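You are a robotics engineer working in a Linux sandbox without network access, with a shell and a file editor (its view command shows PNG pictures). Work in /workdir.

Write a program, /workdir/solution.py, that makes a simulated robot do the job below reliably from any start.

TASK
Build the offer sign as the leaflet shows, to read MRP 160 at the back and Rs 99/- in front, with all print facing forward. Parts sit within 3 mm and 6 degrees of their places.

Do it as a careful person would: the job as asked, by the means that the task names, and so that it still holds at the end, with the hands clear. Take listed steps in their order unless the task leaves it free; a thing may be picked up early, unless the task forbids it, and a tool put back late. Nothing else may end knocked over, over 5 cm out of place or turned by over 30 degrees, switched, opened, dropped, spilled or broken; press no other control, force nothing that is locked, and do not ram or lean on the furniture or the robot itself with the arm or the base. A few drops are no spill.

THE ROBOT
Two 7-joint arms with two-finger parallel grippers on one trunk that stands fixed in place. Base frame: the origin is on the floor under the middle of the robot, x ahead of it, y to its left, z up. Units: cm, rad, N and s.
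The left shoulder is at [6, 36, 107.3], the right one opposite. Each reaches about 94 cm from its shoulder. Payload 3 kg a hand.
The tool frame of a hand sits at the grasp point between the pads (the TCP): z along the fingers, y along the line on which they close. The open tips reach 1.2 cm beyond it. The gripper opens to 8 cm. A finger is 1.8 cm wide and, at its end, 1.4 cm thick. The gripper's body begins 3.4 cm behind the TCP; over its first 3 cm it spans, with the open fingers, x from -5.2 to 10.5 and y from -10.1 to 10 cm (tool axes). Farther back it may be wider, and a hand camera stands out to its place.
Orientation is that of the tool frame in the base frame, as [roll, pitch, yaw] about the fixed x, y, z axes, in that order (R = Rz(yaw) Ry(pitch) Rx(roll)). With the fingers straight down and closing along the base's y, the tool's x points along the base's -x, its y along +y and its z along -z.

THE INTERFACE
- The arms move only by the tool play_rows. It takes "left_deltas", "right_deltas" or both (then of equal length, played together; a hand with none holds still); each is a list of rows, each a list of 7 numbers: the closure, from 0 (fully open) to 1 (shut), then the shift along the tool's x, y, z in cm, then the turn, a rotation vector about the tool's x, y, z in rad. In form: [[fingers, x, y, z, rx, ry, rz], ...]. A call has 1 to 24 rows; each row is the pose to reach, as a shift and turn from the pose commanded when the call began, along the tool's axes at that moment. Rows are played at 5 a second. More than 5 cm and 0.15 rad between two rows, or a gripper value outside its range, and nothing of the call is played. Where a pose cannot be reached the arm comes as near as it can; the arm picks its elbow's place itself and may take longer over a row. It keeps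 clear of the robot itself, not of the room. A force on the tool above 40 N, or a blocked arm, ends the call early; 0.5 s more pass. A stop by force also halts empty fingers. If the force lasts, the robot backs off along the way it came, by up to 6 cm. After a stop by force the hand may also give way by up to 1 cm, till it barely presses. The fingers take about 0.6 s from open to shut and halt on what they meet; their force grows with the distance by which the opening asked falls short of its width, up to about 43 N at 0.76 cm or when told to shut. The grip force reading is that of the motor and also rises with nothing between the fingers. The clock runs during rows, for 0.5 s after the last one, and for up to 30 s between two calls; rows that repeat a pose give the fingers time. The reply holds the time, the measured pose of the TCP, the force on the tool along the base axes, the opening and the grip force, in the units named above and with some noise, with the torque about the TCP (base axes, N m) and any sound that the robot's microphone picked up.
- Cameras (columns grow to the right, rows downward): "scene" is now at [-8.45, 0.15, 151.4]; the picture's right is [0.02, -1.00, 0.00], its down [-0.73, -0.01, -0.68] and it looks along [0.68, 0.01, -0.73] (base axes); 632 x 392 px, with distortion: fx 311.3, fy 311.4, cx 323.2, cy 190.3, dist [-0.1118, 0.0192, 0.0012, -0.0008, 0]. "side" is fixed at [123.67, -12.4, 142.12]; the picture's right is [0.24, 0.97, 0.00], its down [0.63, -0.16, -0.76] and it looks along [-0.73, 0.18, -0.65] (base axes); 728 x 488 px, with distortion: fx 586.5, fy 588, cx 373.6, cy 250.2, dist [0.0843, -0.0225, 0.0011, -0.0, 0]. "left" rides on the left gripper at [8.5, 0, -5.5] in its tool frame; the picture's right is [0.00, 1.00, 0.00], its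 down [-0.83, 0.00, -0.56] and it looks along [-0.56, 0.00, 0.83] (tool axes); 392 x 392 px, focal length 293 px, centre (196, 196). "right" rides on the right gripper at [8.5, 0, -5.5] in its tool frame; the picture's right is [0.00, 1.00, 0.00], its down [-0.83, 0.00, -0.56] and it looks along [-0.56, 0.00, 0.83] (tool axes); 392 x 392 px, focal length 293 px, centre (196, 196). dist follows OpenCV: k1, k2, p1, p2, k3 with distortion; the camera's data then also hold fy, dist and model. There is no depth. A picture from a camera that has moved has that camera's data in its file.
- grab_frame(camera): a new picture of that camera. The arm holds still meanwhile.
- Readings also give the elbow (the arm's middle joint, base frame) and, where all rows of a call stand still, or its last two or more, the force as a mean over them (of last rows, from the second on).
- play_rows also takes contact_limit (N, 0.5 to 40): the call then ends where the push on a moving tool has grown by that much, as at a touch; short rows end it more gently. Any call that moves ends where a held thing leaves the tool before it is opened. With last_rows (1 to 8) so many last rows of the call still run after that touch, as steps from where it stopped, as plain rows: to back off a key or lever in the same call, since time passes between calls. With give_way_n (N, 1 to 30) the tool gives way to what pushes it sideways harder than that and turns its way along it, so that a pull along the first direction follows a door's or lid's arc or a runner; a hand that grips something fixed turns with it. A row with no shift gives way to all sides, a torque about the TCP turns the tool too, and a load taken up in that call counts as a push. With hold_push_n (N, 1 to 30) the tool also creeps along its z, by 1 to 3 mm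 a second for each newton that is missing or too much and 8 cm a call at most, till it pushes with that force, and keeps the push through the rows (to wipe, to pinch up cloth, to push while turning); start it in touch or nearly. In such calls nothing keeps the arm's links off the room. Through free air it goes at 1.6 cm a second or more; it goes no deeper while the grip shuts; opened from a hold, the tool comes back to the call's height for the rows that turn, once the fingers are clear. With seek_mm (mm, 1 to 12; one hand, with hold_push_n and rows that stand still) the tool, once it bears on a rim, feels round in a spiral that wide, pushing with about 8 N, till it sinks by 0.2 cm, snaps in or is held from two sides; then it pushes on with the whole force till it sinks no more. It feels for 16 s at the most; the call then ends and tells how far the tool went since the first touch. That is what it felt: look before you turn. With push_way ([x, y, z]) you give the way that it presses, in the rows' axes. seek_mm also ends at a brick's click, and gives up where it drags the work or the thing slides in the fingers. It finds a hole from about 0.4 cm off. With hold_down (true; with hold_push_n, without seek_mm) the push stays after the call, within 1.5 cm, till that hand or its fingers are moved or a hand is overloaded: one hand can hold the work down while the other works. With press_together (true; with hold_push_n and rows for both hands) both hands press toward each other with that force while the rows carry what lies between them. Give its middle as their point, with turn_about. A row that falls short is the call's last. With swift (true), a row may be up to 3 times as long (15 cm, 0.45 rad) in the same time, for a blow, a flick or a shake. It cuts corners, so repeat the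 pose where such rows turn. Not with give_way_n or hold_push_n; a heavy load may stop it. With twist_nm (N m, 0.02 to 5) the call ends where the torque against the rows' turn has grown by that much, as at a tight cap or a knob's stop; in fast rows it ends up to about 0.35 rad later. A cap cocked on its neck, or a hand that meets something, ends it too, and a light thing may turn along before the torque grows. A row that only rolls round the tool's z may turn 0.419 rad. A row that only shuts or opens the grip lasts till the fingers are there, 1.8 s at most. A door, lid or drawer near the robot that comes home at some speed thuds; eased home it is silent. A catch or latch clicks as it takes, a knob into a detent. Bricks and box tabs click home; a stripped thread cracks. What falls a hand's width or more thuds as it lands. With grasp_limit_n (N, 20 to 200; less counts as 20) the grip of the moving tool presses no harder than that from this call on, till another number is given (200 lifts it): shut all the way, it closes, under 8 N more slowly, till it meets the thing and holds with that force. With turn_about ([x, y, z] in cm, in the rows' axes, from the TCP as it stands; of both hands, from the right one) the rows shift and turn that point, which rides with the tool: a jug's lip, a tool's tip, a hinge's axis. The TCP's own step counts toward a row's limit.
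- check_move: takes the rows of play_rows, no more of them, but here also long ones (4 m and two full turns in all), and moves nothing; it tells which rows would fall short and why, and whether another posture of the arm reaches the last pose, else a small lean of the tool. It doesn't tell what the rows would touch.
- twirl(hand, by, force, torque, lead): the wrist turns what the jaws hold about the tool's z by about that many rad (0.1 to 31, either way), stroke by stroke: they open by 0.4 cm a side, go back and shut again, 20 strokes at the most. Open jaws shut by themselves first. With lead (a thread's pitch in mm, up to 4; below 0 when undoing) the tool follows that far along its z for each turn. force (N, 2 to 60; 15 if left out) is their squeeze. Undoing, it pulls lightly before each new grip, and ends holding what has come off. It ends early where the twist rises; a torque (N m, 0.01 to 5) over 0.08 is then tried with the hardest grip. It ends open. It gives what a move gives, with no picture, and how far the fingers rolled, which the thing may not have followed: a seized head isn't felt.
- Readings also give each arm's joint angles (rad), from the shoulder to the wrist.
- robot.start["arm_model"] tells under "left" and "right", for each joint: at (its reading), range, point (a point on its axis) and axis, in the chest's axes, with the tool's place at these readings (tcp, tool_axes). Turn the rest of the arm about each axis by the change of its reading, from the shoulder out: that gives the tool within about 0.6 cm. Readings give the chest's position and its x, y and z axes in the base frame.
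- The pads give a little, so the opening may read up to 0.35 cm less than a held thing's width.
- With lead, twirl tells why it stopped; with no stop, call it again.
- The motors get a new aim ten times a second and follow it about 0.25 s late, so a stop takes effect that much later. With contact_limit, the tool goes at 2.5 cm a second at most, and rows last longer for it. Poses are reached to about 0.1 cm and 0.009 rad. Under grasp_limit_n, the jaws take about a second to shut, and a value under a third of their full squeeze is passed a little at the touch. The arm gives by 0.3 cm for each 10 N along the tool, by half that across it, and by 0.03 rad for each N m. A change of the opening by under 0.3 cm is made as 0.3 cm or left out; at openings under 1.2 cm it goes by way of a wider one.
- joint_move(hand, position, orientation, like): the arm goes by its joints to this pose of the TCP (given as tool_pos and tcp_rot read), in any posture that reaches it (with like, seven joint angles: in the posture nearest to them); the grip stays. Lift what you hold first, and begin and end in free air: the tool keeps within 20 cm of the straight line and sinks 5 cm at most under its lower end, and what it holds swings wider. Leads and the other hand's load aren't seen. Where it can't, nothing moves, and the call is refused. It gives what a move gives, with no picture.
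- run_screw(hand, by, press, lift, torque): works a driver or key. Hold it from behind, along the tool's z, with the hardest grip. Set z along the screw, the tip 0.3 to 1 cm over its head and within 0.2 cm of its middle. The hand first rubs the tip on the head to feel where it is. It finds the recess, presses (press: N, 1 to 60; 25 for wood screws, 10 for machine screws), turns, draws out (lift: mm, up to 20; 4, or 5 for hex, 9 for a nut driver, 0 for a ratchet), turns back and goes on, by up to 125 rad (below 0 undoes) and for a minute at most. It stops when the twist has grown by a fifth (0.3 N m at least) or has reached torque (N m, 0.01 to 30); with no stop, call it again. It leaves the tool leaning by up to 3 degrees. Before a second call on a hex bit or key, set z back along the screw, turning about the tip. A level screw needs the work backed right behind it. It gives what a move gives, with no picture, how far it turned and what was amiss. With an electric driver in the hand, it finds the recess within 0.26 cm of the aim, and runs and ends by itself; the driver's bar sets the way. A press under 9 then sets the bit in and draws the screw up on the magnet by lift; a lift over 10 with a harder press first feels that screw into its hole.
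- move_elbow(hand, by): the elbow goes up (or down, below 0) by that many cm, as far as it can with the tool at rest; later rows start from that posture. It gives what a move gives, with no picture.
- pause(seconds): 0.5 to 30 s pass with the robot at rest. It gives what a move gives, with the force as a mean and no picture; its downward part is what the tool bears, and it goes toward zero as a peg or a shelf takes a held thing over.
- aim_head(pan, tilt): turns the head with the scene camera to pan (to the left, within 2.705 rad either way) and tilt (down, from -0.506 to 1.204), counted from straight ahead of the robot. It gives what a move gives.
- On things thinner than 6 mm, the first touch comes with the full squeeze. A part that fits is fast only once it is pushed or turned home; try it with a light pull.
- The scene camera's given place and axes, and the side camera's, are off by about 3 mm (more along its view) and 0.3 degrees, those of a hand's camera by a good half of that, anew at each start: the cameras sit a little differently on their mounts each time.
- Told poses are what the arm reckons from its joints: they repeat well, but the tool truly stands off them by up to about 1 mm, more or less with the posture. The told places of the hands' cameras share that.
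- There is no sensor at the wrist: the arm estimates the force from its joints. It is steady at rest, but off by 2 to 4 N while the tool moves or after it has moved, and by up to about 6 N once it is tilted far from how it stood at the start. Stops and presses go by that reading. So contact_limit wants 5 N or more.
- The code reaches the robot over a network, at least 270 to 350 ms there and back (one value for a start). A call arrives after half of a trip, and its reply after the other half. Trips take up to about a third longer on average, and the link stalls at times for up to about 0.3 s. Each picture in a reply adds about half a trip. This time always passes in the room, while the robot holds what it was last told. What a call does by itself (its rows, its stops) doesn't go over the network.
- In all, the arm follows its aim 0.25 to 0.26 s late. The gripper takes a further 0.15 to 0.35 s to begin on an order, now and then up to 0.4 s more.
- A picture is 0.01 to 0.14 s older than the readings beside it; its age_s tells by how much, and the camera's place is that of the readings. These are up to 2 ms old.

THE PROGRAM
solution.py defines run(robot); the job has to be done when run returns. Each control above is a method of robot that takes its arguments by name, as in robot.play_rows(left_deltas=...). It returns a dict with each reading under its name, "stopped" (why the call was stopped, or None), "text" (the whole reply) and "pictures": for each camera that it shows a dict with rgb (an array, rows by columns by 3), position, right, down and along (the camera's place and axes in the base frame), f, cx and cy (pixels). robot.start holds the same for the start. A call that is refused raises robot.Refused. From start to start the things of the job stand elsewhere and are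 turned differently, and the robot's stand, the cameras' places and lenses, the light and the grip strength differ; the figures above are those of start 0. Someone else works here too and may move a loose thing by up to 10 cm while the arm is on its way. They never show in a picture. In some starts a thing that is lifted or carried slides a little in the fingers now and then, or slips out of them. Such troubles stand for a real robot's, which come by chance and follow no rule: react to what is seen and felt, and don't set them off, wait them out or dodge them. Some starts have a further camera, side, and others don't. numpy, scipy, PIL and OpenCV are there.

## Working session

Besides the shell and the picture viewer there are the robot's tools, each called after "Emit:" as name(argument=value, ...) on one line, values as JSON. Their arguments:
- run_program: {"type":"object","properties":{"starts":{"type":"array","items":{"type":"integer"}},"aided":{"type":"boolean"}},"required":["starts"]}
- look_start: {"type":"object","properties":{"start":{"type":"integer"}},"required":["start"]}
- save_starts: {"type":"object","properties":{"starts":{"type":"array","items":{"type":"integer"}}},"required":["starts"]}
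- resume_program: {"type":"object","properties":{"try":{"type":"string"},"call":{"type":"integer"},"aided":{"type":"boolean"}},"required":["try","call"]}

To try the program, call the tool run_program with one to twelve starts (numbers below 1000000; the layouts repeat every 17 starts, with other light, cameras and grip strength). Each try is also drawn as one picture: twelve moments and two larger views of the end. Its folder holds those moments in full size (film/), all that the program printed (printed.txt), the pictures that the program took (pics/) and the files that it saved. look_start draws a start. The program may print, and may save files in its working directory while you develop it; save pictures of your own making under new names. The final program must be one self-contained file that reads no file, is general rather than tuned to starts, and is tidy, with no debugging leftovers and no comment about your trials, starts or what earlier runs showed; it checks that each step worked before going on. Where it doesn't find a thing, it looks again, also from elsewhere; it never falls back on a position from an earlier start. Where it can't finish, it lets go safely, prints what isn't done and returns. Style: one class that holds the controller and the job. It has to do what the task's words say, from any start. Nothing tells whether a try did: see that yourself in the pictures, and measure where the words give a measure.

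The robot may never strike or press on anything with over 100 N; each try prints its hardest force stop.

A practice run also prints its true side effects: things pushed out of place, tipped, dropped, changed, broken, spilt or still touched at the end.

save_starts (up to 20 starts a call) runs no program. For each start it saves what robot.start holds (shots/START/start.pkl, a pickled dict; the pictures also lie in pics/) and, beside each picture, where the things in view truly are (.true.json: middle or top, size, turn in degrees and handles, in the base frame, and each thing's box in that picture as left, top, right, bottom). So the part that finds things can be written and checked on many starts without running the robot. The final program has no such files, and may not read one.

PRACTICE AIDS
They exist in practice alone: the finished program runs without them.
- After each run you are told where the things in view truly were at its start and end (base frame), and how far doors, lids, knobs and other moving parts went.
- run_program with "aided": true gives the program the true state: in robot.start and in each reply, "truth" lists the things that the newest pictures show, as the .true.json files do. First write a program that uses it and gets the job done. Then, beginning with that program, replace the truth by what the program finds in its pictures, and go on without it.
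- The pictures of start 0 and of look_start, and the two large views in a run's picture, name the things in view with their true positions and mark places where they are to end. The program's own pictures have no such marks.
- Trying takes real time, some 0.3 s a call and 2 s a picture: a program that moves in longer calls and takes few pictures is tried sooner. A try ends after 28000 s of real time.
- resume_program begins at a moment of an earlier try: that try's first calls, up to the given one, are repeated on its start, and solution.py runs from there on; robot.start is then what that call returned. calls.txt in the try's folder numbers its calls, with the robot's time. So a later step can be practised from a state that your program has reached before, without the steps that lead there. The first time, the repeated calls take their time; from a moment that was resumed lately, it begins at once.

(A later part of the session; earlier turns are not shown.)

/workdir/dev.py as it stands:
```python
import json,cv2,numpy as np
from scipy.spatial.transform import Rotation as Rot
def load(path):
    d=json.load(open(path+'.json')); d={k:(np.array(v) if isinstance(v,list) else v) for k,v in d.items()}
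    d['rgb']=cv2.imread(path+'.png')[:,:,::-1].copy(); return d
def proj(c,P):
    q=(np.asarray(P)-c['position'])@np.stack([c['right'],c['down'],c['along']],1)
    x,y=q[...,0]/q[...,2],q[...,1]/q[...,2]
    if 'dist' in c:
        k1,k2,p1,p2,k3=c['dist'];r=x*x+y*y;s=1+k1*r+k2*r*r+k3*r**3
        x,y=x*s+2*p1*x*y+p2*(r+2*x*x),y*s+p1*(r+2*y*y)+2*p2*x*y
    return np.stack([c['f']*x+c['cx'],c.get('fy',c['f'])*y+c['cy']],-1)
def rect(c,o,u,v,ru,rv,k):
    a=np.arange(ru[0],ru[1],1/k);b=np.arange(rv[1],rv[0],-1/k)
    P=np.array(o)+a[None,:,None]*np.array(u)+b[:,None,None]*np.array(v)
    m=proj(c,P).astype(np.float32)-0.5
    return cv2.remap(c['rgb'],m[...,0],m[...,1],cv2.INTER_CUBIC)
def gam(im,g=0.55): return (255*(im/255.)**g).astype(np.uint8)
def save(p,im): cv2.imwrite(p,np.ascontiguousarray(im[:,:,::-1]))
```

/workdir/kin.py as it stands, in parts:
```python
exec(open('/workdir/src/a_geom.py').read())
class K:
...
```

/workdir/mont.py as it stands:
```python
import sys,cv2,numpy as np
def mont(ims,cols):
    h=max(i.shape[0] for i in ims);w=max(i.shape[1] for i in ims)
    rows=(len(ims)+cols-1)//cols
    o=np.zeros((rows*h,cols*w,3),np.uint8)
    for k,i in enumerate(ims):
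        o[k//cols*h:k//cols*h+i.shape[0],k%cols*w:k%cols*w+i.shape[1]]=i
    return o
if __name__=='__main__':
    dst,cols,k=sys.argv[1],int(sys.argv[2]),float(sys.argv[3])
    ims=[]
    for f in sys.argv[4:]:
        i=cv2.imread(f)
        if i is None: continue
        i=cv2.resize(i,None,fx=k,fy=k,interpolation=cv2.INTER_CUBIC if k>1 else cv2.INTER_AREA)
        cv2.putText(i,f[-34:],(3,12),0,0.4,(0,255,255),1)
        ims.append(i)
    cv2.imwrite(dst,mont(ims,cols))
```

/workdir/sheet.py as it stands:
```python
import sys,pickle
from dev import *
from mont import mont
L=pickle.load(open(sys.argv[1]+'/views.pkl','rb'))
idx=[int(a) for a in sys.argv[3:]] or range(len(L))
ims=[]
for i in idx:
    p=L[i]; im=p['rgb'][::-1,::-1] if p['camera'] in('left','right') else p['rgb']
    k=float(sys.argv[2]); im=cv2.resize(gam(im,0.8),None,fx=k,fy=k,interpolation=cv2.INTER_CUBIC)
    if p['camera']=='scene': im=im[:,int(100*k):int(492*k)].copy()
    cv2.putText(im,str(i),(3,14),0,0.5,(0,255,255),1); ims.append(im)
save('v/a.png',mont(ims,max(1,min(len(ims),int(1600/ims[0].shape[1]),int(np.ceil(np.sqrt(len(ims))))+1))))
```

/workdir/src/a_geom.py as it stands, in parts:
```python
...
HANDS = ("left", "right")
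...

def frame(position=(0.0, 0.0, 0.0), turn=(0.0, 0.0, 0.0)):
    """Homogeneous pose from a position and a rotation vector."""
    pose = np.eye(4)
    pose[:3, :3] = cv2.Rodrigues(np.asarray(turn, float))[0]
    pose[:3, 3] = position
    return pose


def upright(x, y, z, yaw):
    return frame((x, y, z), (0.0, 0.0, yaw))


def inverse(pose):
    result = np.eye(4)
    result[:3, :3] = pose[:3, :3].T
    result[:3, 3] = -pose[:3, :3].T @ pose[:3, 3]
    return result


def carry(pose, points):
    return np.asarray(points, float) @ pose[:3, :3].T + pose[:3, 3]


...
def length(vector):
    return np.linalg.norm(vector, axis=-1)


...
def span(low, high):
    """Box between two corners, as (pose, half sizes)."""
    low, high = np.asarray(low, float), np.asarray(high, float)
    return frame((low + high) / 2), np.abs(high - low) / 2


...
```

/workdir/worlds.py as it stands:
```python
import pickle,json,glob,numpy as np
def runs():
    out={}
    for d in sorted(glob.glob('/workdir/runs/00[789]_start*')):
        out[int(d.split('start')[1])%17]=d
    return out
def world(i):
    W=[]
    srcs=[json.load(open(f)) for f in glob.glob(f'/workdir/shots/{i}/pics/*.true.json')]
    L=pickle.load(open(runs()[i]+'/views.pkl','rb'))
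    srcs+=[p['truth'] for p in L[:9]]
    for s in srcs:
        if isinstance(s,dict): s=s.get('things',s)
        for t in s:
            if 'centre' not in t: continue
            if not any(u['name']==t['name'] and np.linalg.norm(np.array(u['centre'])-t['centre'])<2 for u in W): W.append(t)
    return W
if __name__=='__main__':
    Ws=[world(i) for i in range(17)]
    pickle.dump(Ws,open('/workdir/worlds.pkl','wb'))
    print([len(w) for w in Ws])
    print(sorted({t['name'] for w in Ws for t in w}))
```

View /workdir/v/a.png

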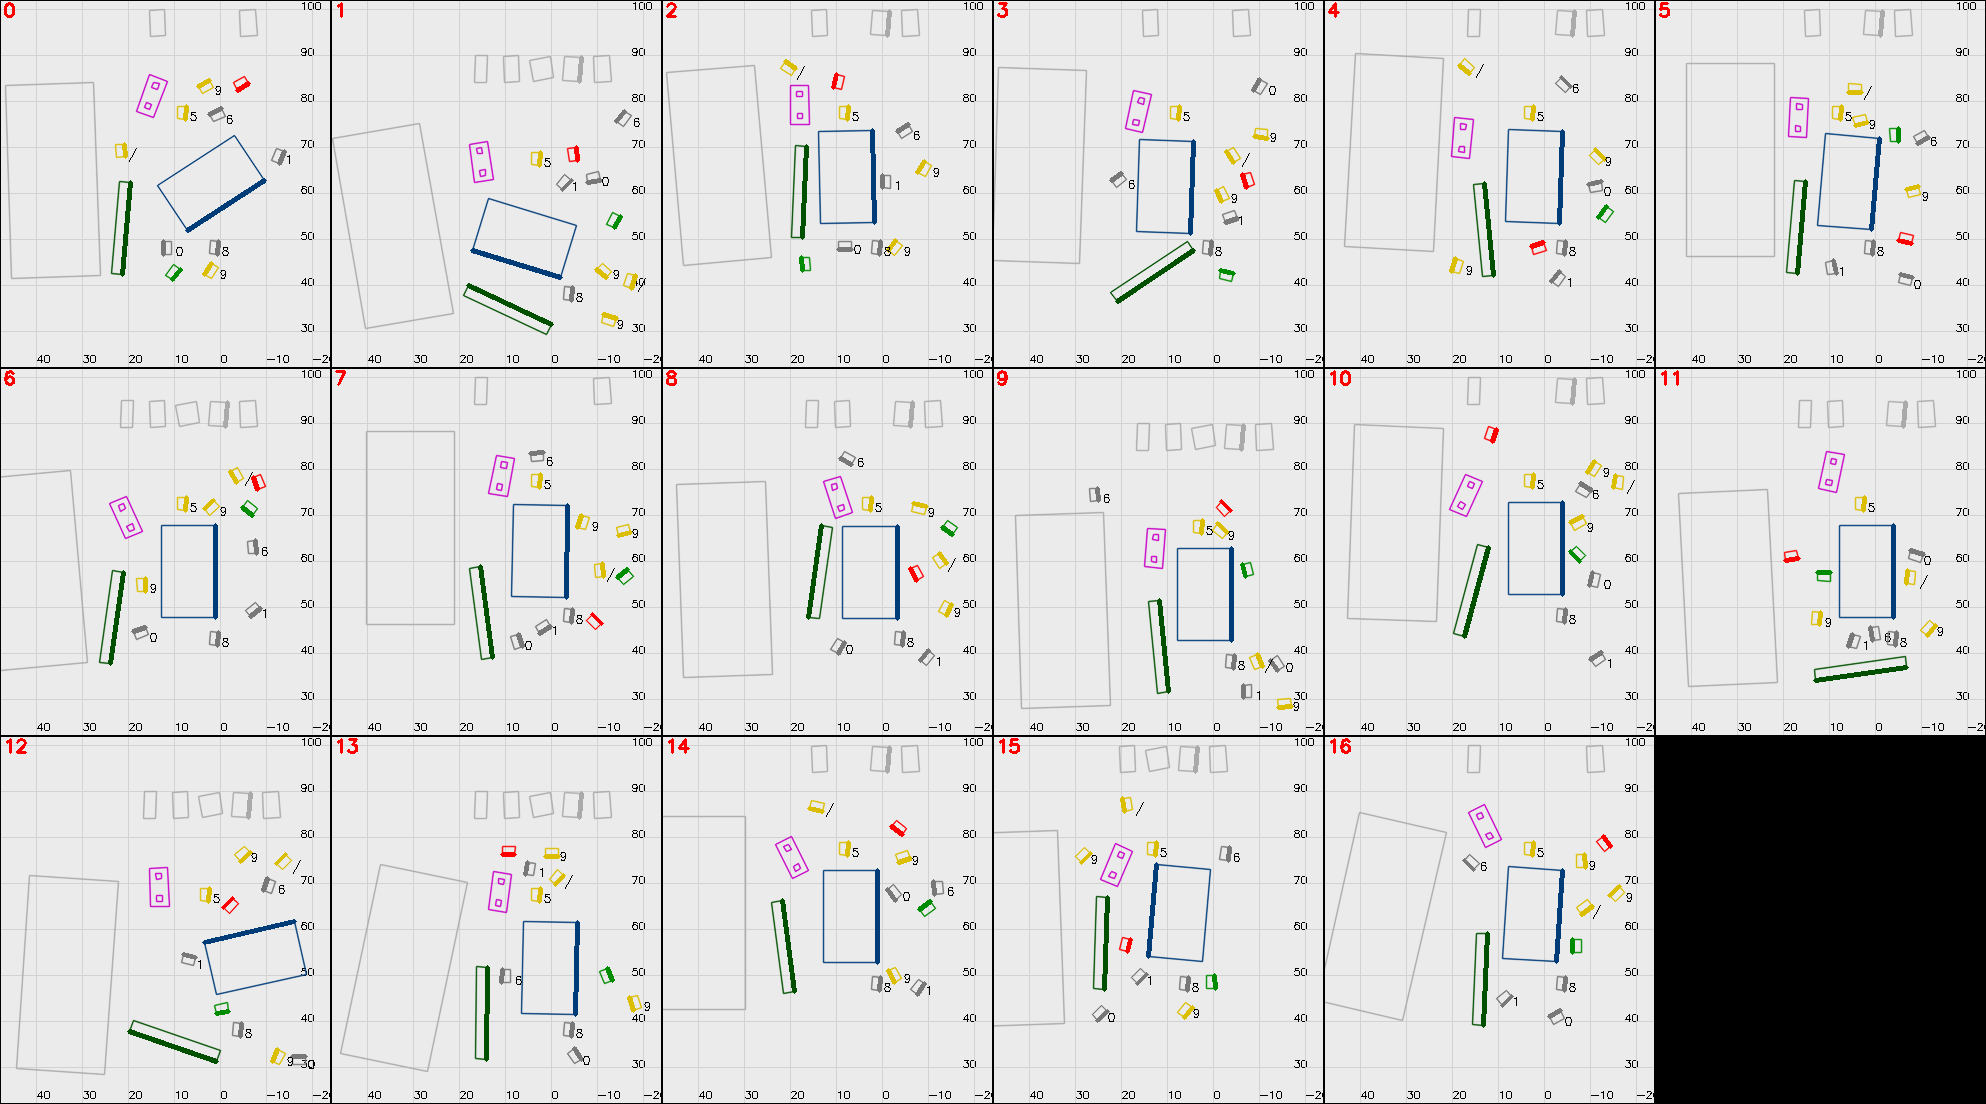

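```bash
cd /workdir && cat > colstat.py <<'E'
import pickle,numpy as np,cv2
from dev import *
from worlds import runs
exec(open('src/a_geom.py').read())
Ws=pickle.load(open('worlds.pkl','rb'))
def cast(c,boxes,step=2):
    v,u=np.mgrid[0:392:step,0:392:step]
    d=((u+.5-c['cx'])/c['f'])[...,None]*np.array(c['right'])+((v+.5-c['cy'])/c['f'])[...,None]*np.array(c['down'])+np.array(c['along'])
    best=np.full(u.shape,1e9); lab=np.full(u.shape,-1); face=np.zeros(u.shape,int)
    for k,(T,h) in enumerate(boxes):
        o=carry(inverse(T),c['position']); dd=d@T[:3,:3]
        with np.errstate(all='ignore'): a=(-h-o)/dd; b=(h-o)/dd
        n=np.minimum(a,b); t0=n.max(-1); t1=np.maximum(a,b).min(-1)
        hit=(t0<t1)&(t0>0)&(t0<best); best[hit]=t0[hit]; lab[hit]=k; face[hit]=n.argmax(-1)[hit]
    return lab,face
if __name__=='__main__':
    out=[]
    for i in range(17):
        L=pickle.load(open(runs()[i]+'/views.pkl','rb')); W=[t for t in Ws[i]]
        boxes=[(upright(*t['centre'],np.radians(t['yaw'])),np.array(t['size'])/2) for t in W]+[span((40,-9,70),(80,20,74))]
        names=[t['name'] for t in W]+['table']
        for j,p in enumerate(L[1:9]):
            lab,face=cast(p,boxes); im=cv2.GaussianBlur(p['rgb'],(0,0),0.8)[::2,::2]
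            lab[135:,:62]=-1; lab[135:,134:]=-1
            for k,n in enumerate(names):
                for f in range(3):
                    m=ndimage.binary_erosion((lab==k)&(face==f),iterations=1)
                    if m.sum()>3:
                        px=im[m]; out.append((i,p['camera'],j,n,f,px[np.random.permutation(len(px))[:300 if n=='table' else 40]]))
        print(i,[k for k in L[1] if k not in('rgb','truth','state')] if i==0 else '',L[1]['f'],L[1].get('dist'),L[5]['f'],L[1]['cx'],[ (c,np.median(np.concatenate([o[5] for o in out if o[0]==i and o[1]==c and o[3]=='table']),0)) for c in HANDS])
    pickle.dump(out,open('col.pkl','wb'))
E
python3 colstat.py
```

```text
0 ['position', 'right', 'down', 'along', 'f', 'cx', 'cy', 'age_s', 'camera'] 292.7 None 292.7 196.0 [('left', array([94., 83., 58.])), ('right', array([101.,  88.,  61.]))]
1  292.7 None 292.7 196.0 [('left', array([128., 107.,  75.])), ('right', array([113.,  94.,  65.]))]
2  292.7 None 292.7 196.0 [('left', array([112.,  86.,  57.])), ('right', array([130., 100.,  64.]))]
3  292.7 None 292.7 196.0 [('left', array([89., 73., 47.])), ('right', array([97., 75., 44.]))]
4  292.7 None 292.7 196.0 [('left', array([66. , 56. , 39.5])), ('right', array([95., 79., 57.]))]
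5  292.7 None 292.7 196.0 [('left', array([115., 100.,  79.])), ('right', array([136., 115.,  86.]))]
6  292.7 None 292.7 196.0 [('left', array([90., 75., 54.])), ('right', array([98., 80., 58.]))]
7  292.7 None 292.7 196.0 [('left', array([98., 83., 56.])), ('right', array([136., 118.,  79.]))]
8  292.7 None 292.7 196.0 [('left', array([105.,  85.,  58.])), ('right', array([95., 77., 50.]))]
9  292.7 None 292.7 196.0 [('left', array([132., 104.,  69.])), ('right', array([145., 113.,  71.]))]
10  292.7 None 292.7 196.0 [('left', array([79., 64., 44.])), ('right', array([94., 76., 51.]))]
11  292.7 None 292.7 196.0 [('left', array([102.,  87.,  57.])), ('right', array([106.,  88.,  56.]))]
12  292.7 None 292.7 196.0 [('left', array([109.,  89.,  60.])), ('right', array([103. ,  86. ,  57.5]))]
13  292.7 None 292.7 196.0 [('left', array([86., 66., 39.])), ('right', array([96., 75., 45.]))]
14  292.7 None 292.7 196.0 [('left', array([98. , 84.5, 62. ])), ('right', array([119., 109.,  81.]))]
15  292.7 None 292.7 196.0 [('left', array([136., 111.,  75.])), ('right', array([130., 103.,  67.]))]
16  292.7 None 292.7 196.0 [('left', array([73. , 59.5, 39. ])), ('right', array([94., 75., 49.]))]
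```

```bash
cd /workdir && cat > faces.py <<'E'
import pickle,numpy as np,cv2
from dev import *
from worlds import runs
from mont import mont
exec(open('src/a_geom.py').read())
Ws=pickle.load(open('worlds.pkl','rb'))
F={}
for i in range(17):
    L=pickle.load(open(runs()[i]+'/views.pkl','rb'))
    for p in L[1:]:
        for t in p['truth']:
            if ('block' not in t['name'] and 'header' not in t['name']) or 'cistern' in t['name'] or t['tilt']: continue
            T=upright(*t['centre'],np.radians(t['yaw'])); h=np.array(t['size'])/2
            o=carry(T,(0,-h[1],0)); v=p['position']-o; d=length(v); c=-(v@T[:3,1])/d
            uv=proj(p,o)
            if c<0.3 or not(20<uv[0]<372 and 20<uv[1]<270): continue
            F.setdefault(t['name'],[]).append((c/d,rect(p,o,T[:3,0],T[:3,2],(-h[0]-.3,h[0]+.3),(-h[2]-.3,h[2]+.3),40 if 'block' in t['name'] else 30)))
ims=[];med={}
for n in sorted(F):
    f=sorted(F[n],key=lambda a:-a[0]); print(n,len(f))
    S=np.array([a[1] for a in f[:20]],float); med[n]=np.median(S,0).astype(np.uint8)
    if 'block' in n: ims.append(np.vstack([gam(med[n],.7)]+[gam(a[1],.7) for a in f[:2]]))
pickle.dump(med,open('faces.pkl','wb'))
A=mont(ims,len(ims)); H=np.hstack([gam(med['sign header'],.7),gam(sorted(F['sign header'],key=lambda a:-a[0])[0][1],.7)])
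save('v/b.png',mont([A,H],1)[:A.shape[0]+H.shape[0]])
E
python3 faces.py
```

```text
green word block 33
red word block 23
sign header 19
white eight block 31
white one block 31
white six block 16
white zero block 27
yellow five block 43
yellow nine block 50
yellow stroke block 20
```

View /workdir/v/b.png

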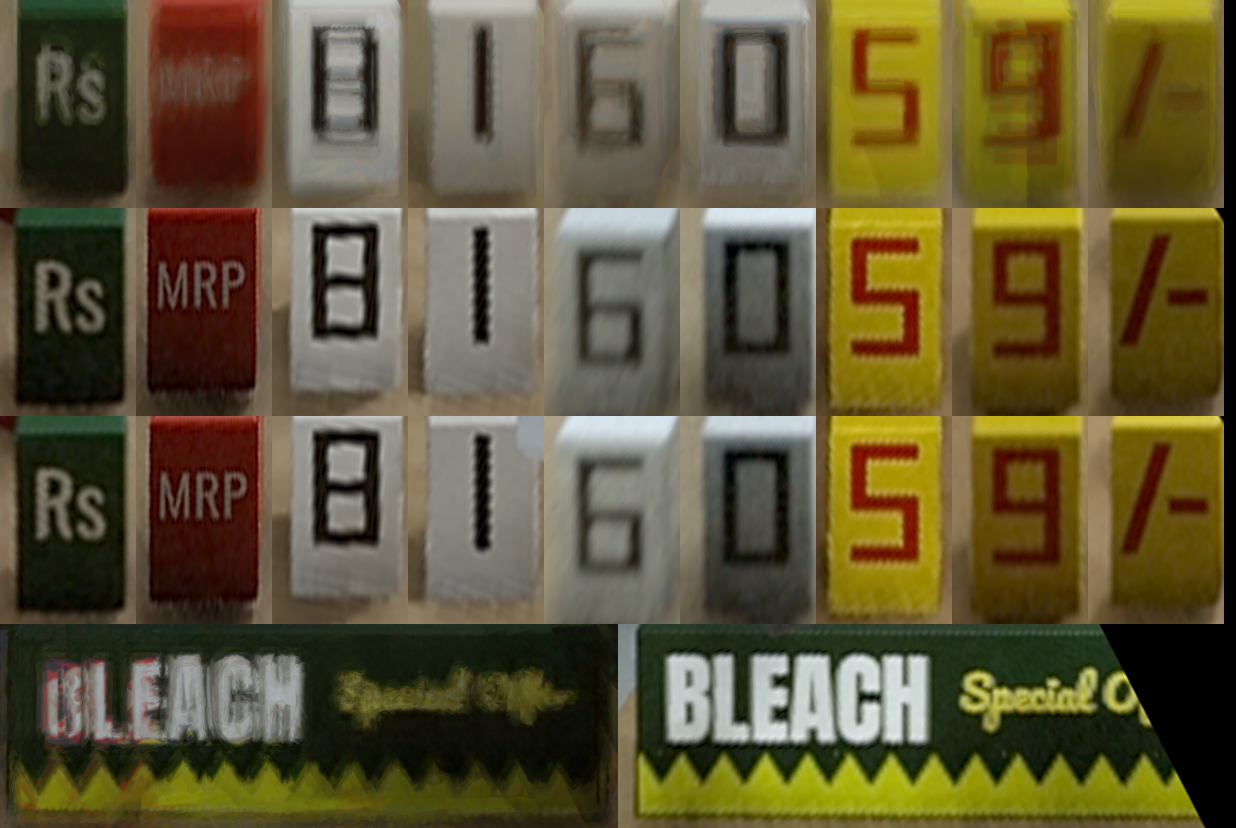

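```bash
cd /workdir && cat > colplot.py <<'E'
import pickle,numpy as np,cv2
out=pickle.load(open('col.pkl','rb'))
ref={}
for i in range(17):
    for c in('left','right'):
        px=np.concatenate([o[5] for o in out if o[0]==i and o[1]==c and o[3]=='table']).astype(float)+4
        l=np.log(px); a=l[:,0]-l[:,1]; b=l[:,2]-l[:,1]; m=(b<-.2)&(a>0)
        ref[i,c]=np.array([np.median(a[m]),0,np.median(b[m])])+np.median(l[m,1])
cols={'red':(0,0,255),'green':(0,200,0),'yellow':(0,220,220),'white':(255,255,255),'base':(255,100,0),'header':(0,110,60),'sign post':(255,0,255),'table':(60,120,200),'holder':(0,100,255)}
A=np.zeros((800,800,3),np.uint8);B=A.copy();S={}
for i,c,j,n,f,px in out:
    k=[k for k in cols if k in n]
    if not k or 'leaflet' in n: continue
    l=np.log(px+4.)-ref[i,c]; a=l[:,0]-l[:,1]; b=l[:,2]-l[:,1]; v=l.mean(1)
    S.setdefault((k[0],f==2),[]).append(np.stack([a,b,l[:,1]],1))
    s=slice(0,20)
    A[np.clip(300-b[s]*250,0,799).astype(int),np.clip(300+a[s]*250,0,799).astype(int)]=cols[k[0]]
    B[np.clip(300-l[s,1]*200,0,799).astype(int),np.clip(400+b[s]*300,0,799).astype(int)]=cols[k[0]]
for im in(A,B):
    for g in range(0,800,50): im[g,::4]=70; im[::4,g]=70
cv2.imwrite('v/a.png',np.hstack([A,B]))
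np.set_printoptions(precision=2,suppress=True)
for k in sorted(S):
    s=np.concatenate(S[k]); print(k,len(s),'a',np.percentile(s[:,0],[5,25,50,75,95]),'b',np.percentile(s[:,1],[5,25,50,75,95]),'g',np.percentile(s[:,2],[5,25,50,75,95]))
for i in range(17):
    r=[]
    for n in('white','base'):
        l=np.log(np.concatenate([o[5] for o in out if o[0]==i and o[1]=='right' and n in o[3] and o[4]==2])+4.)-ref[i,'right']; r.append(np.median(l-l[:,1:2]*[1,0,1],0))
    print(i,r)
E
python3 colplot.py
```

```text
('base', False) 7299 a [-0.33 -0.27 -0.2  -0.12 -0.02] b [0.05 0.21 0.34 0.46 0.52] g [-2.12 -1.45 -0.9  -0.53 -0.24]
('base', True) 5440 a [-0.37 -0.32 -0.29 -0.26 -0.02] b [0.05 0.42 0.46 0.5  0.56] g [-2.02 -0.88 -0.43 -0.21  0.13]
('green', False) 3932 a [-0.81 -0.58 -0.35 -0.19 -0.04] b [-0.63 -0.45 -0.31 -0.11  0.15] g [-2.26 -1.75 -1.29 -0.76 -0.23]
('green', True) 2952 a [-1.11 -0.95 -0.78 -0.56 -0.33] b [-0.46 -0.3  -0.17 -0.05  0.14] g [-0.94 -0.68 -0.5  -0.28  0.05]
('header', False) 5041 a [-0.51 -0.29 -0.19 -0.12  0.02] b [-1.34 -0.38 -0.22 -0.05  0.3 ] g [-2.34 -1.85 -1.47 -0.81  0.12]
('header', True) 3907 a [-0.71 -0.64 -0.57 -0.5  -0.32] b [-0.27 -0.17 -0.1  -0.03  0.11] g [-1.58 -1.34 -1.17 -0.94 -0.53]
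('holder', False) 2475 a [0.12 0.2  0.26 0.33 0.42] b [-0.61 -0.47 -0.38 -0.29 -0.13] g [-1.87 -1.33 -0.89 -0.48 -0.17]
('holder', True) 3360 a [0.05 0.08 0.1  0.13 0.17] b [-0.27 -0.18 -0.12 -0.07 -0.02] g [-0.45 -0.14  0.01  0.14  0.33]
('red', False) 3941 a [0.29 0.8  1.27 1.5  1.68] b [-0.51 -0.31 -0.19 -0.06  0.13] g [-2.34 -2.   -1.64 -1.04 -0.36]
('red', True) 2954 a [0.5  0.83 1.03 1.23 1.44] b [-0.27 -0.12  0.02  0.11  0.25] g [-1.29 -1.01 -0.68 -0.4  -0.01]
('sign post', False) 4746 a [-0.17 -0.05  0.05  0.12  0.21] b [-0.35 -0.18 -0.06  0.11  0.32] g [-0.8  -0.41 -0.23 -0.06  0.23]
('sign post', True) 1678 a [-0.22 -0.19 -0.16 -0.08  0.05] b [-0.05  0.17  0.3   0.35  0.38] g [-0.27  0.05  0.33  0.64  0.94]
('table', False) 7143 a [-0.04 -0.02 -0.01  0.    0.03] b [-0.06 -0.01  0.02  0.06  0.09] g [-0.24  0.01  0.12  0.19  0.3 ]
('table', True) 40800 a [-0.04 -0.01  0.    0.02  0.06] b [-0.15 -0.05 -0.    0.03  0.09] g [-0.85 -0.26 -0.02  0.14  0.35]
('white', False) 13976 a [-0.2  -0.17 -0.14 -0.09 -0.02] b [-0.01  0.14  0.22  0.3   0.35] g [-0.98 -0.46 -0.15  0.16  0.52]
('white', True) 10284 a [-0.23 -0.21 -0.2  -0.18 -0.17] b [0.27 0.32 0.34 0.36 0.4 ] g [0.36 0.55 0.64 0.74 0.92]
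('yellow', False) 14425 a [-0.09 -0.03  0.03  0.09  0.32] b [-2.39 -1.93 -1.59 -1.22 -0.67] g [-1.11 -0.59 -0.26  0.06  0.42]
('yellow', True) 11784 a [-0.14 -0.12 -0.11 -0.1  -0.09] b [-2.31 -1.87 -1.44 -1.1  -0.62] g [0.32 0.51 0.61 0.72 0.88]
0 [array([-0.19,  0.64,  0.34]), array([-0.32, -0.53,  0.49])]
1 [array([-0.19,  0.62,  0.32]), array([-0.29, -0.44,  0.45])]
2 [array([-0.21,  0.52,  0.37]), array([-0.28, -0.75,  0.5 ])]
3 [array([-0.21,  0.63,  0.39]), array([-0.34, -0.68,  0.52])]
4 [array([-0.2 ,  0.73,  0.33]), array([-0.33, -0.53,  0.51])]
5 [array([-0.18,  0.54,  0.27]), array([-0.27, -0.58,  0.41])]
6 [array([-0.2 ,  0.61,  0.33]), array([-0.32, -0.74,  0.5 ])]
7 [array([-0.19,  0.6 ,  0.35]), array([-0.28, -0.43,  0.46])]
8 [array([-0.21,  0.64,  0.36]), array([-0.32, -0.51,  0.5 ])]
9 [array([-0.23,  0.3 ,  0.39]), array([-0.25, -0.64,  0.45])]
10 [array([-0.21,  0.72,  0.36]), array([-0.31, -0.5 ,  0.51])]
11 [array([-0.2 ,  0.56,  0.36]), array([-0.3 , -0.48,  0.48])]
12 [array([-0.21,  0.65,  0.37]), array([-0.32, -0.41,  0.5 ])]
13 [array([-0.23,  0.64,  0.4 ]), array([-0.33, -0.52,  0.53])]
14 [array([-0.18,  0.57,  0.32]), array([-0.32, -0.67,  0.48])]
15 [array([-0.19,  0.48,  0.34]), array([-0.26, -0.38,  0.44])]
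16 [array([-0.23,  0.71,  0.36]), array([-0.32, -0.62,  0.53])]
```

View /workdir/v/a.png

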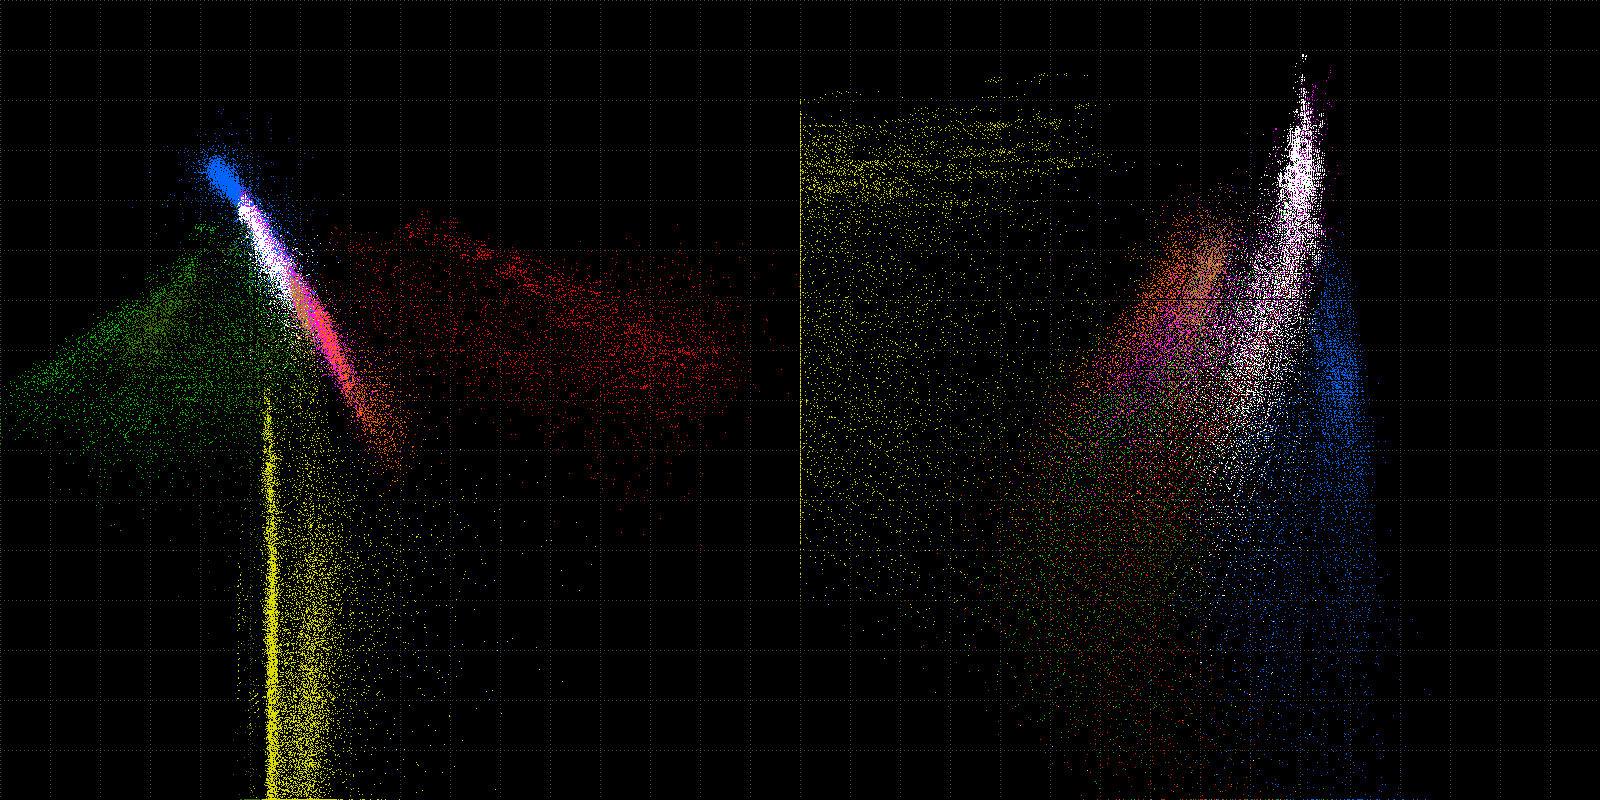

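```bash
cd /workdir && ls runs/005_start2/pics runs/006_start2/pics | grep png | tr '\n' ' '; python3 sheet.py runs/008_start19 2.0 9 10 11 14 && python3 - <<'E'
from dev import *
from mont import mont
import glob
ims=[]
for f in sorted(glob.glob('runs/006_start2/pics/*.png')):
    if 'left' in f or 'right' in f:
        im=cv2.imread(f)[::-1,::-1].copy(); cv2.putText(im,f[-13:],(3,14),0,0.5,(0,255,255),1); ims.append(im)
print(len(ims)); cv2.imwrite('v/b.png',mont(ims[:12],4))
E
```

```text
000_left.png 000_right.png 000_scene.png 000_side.png 013_right.png 016_side.png 021_right.png 034_right.png 037_side.png 042_right.png 048_side.png 065_left.png 068_left.png 072_left.png 000_left.png 000_right.png 000_scene.png 000_side.png 005_left.png 007_left.png 011_left.png 016_left.png 018_left.png 022_left.png 026_left.png 030_side.png 035_left.png 038_left.png 041_left.png 044_left.png 048_left.png 052_side.png 057_left.png 060_left.png 063_left.png 066_left.png 070_left.png 074_side.png 079_left.png 20
```

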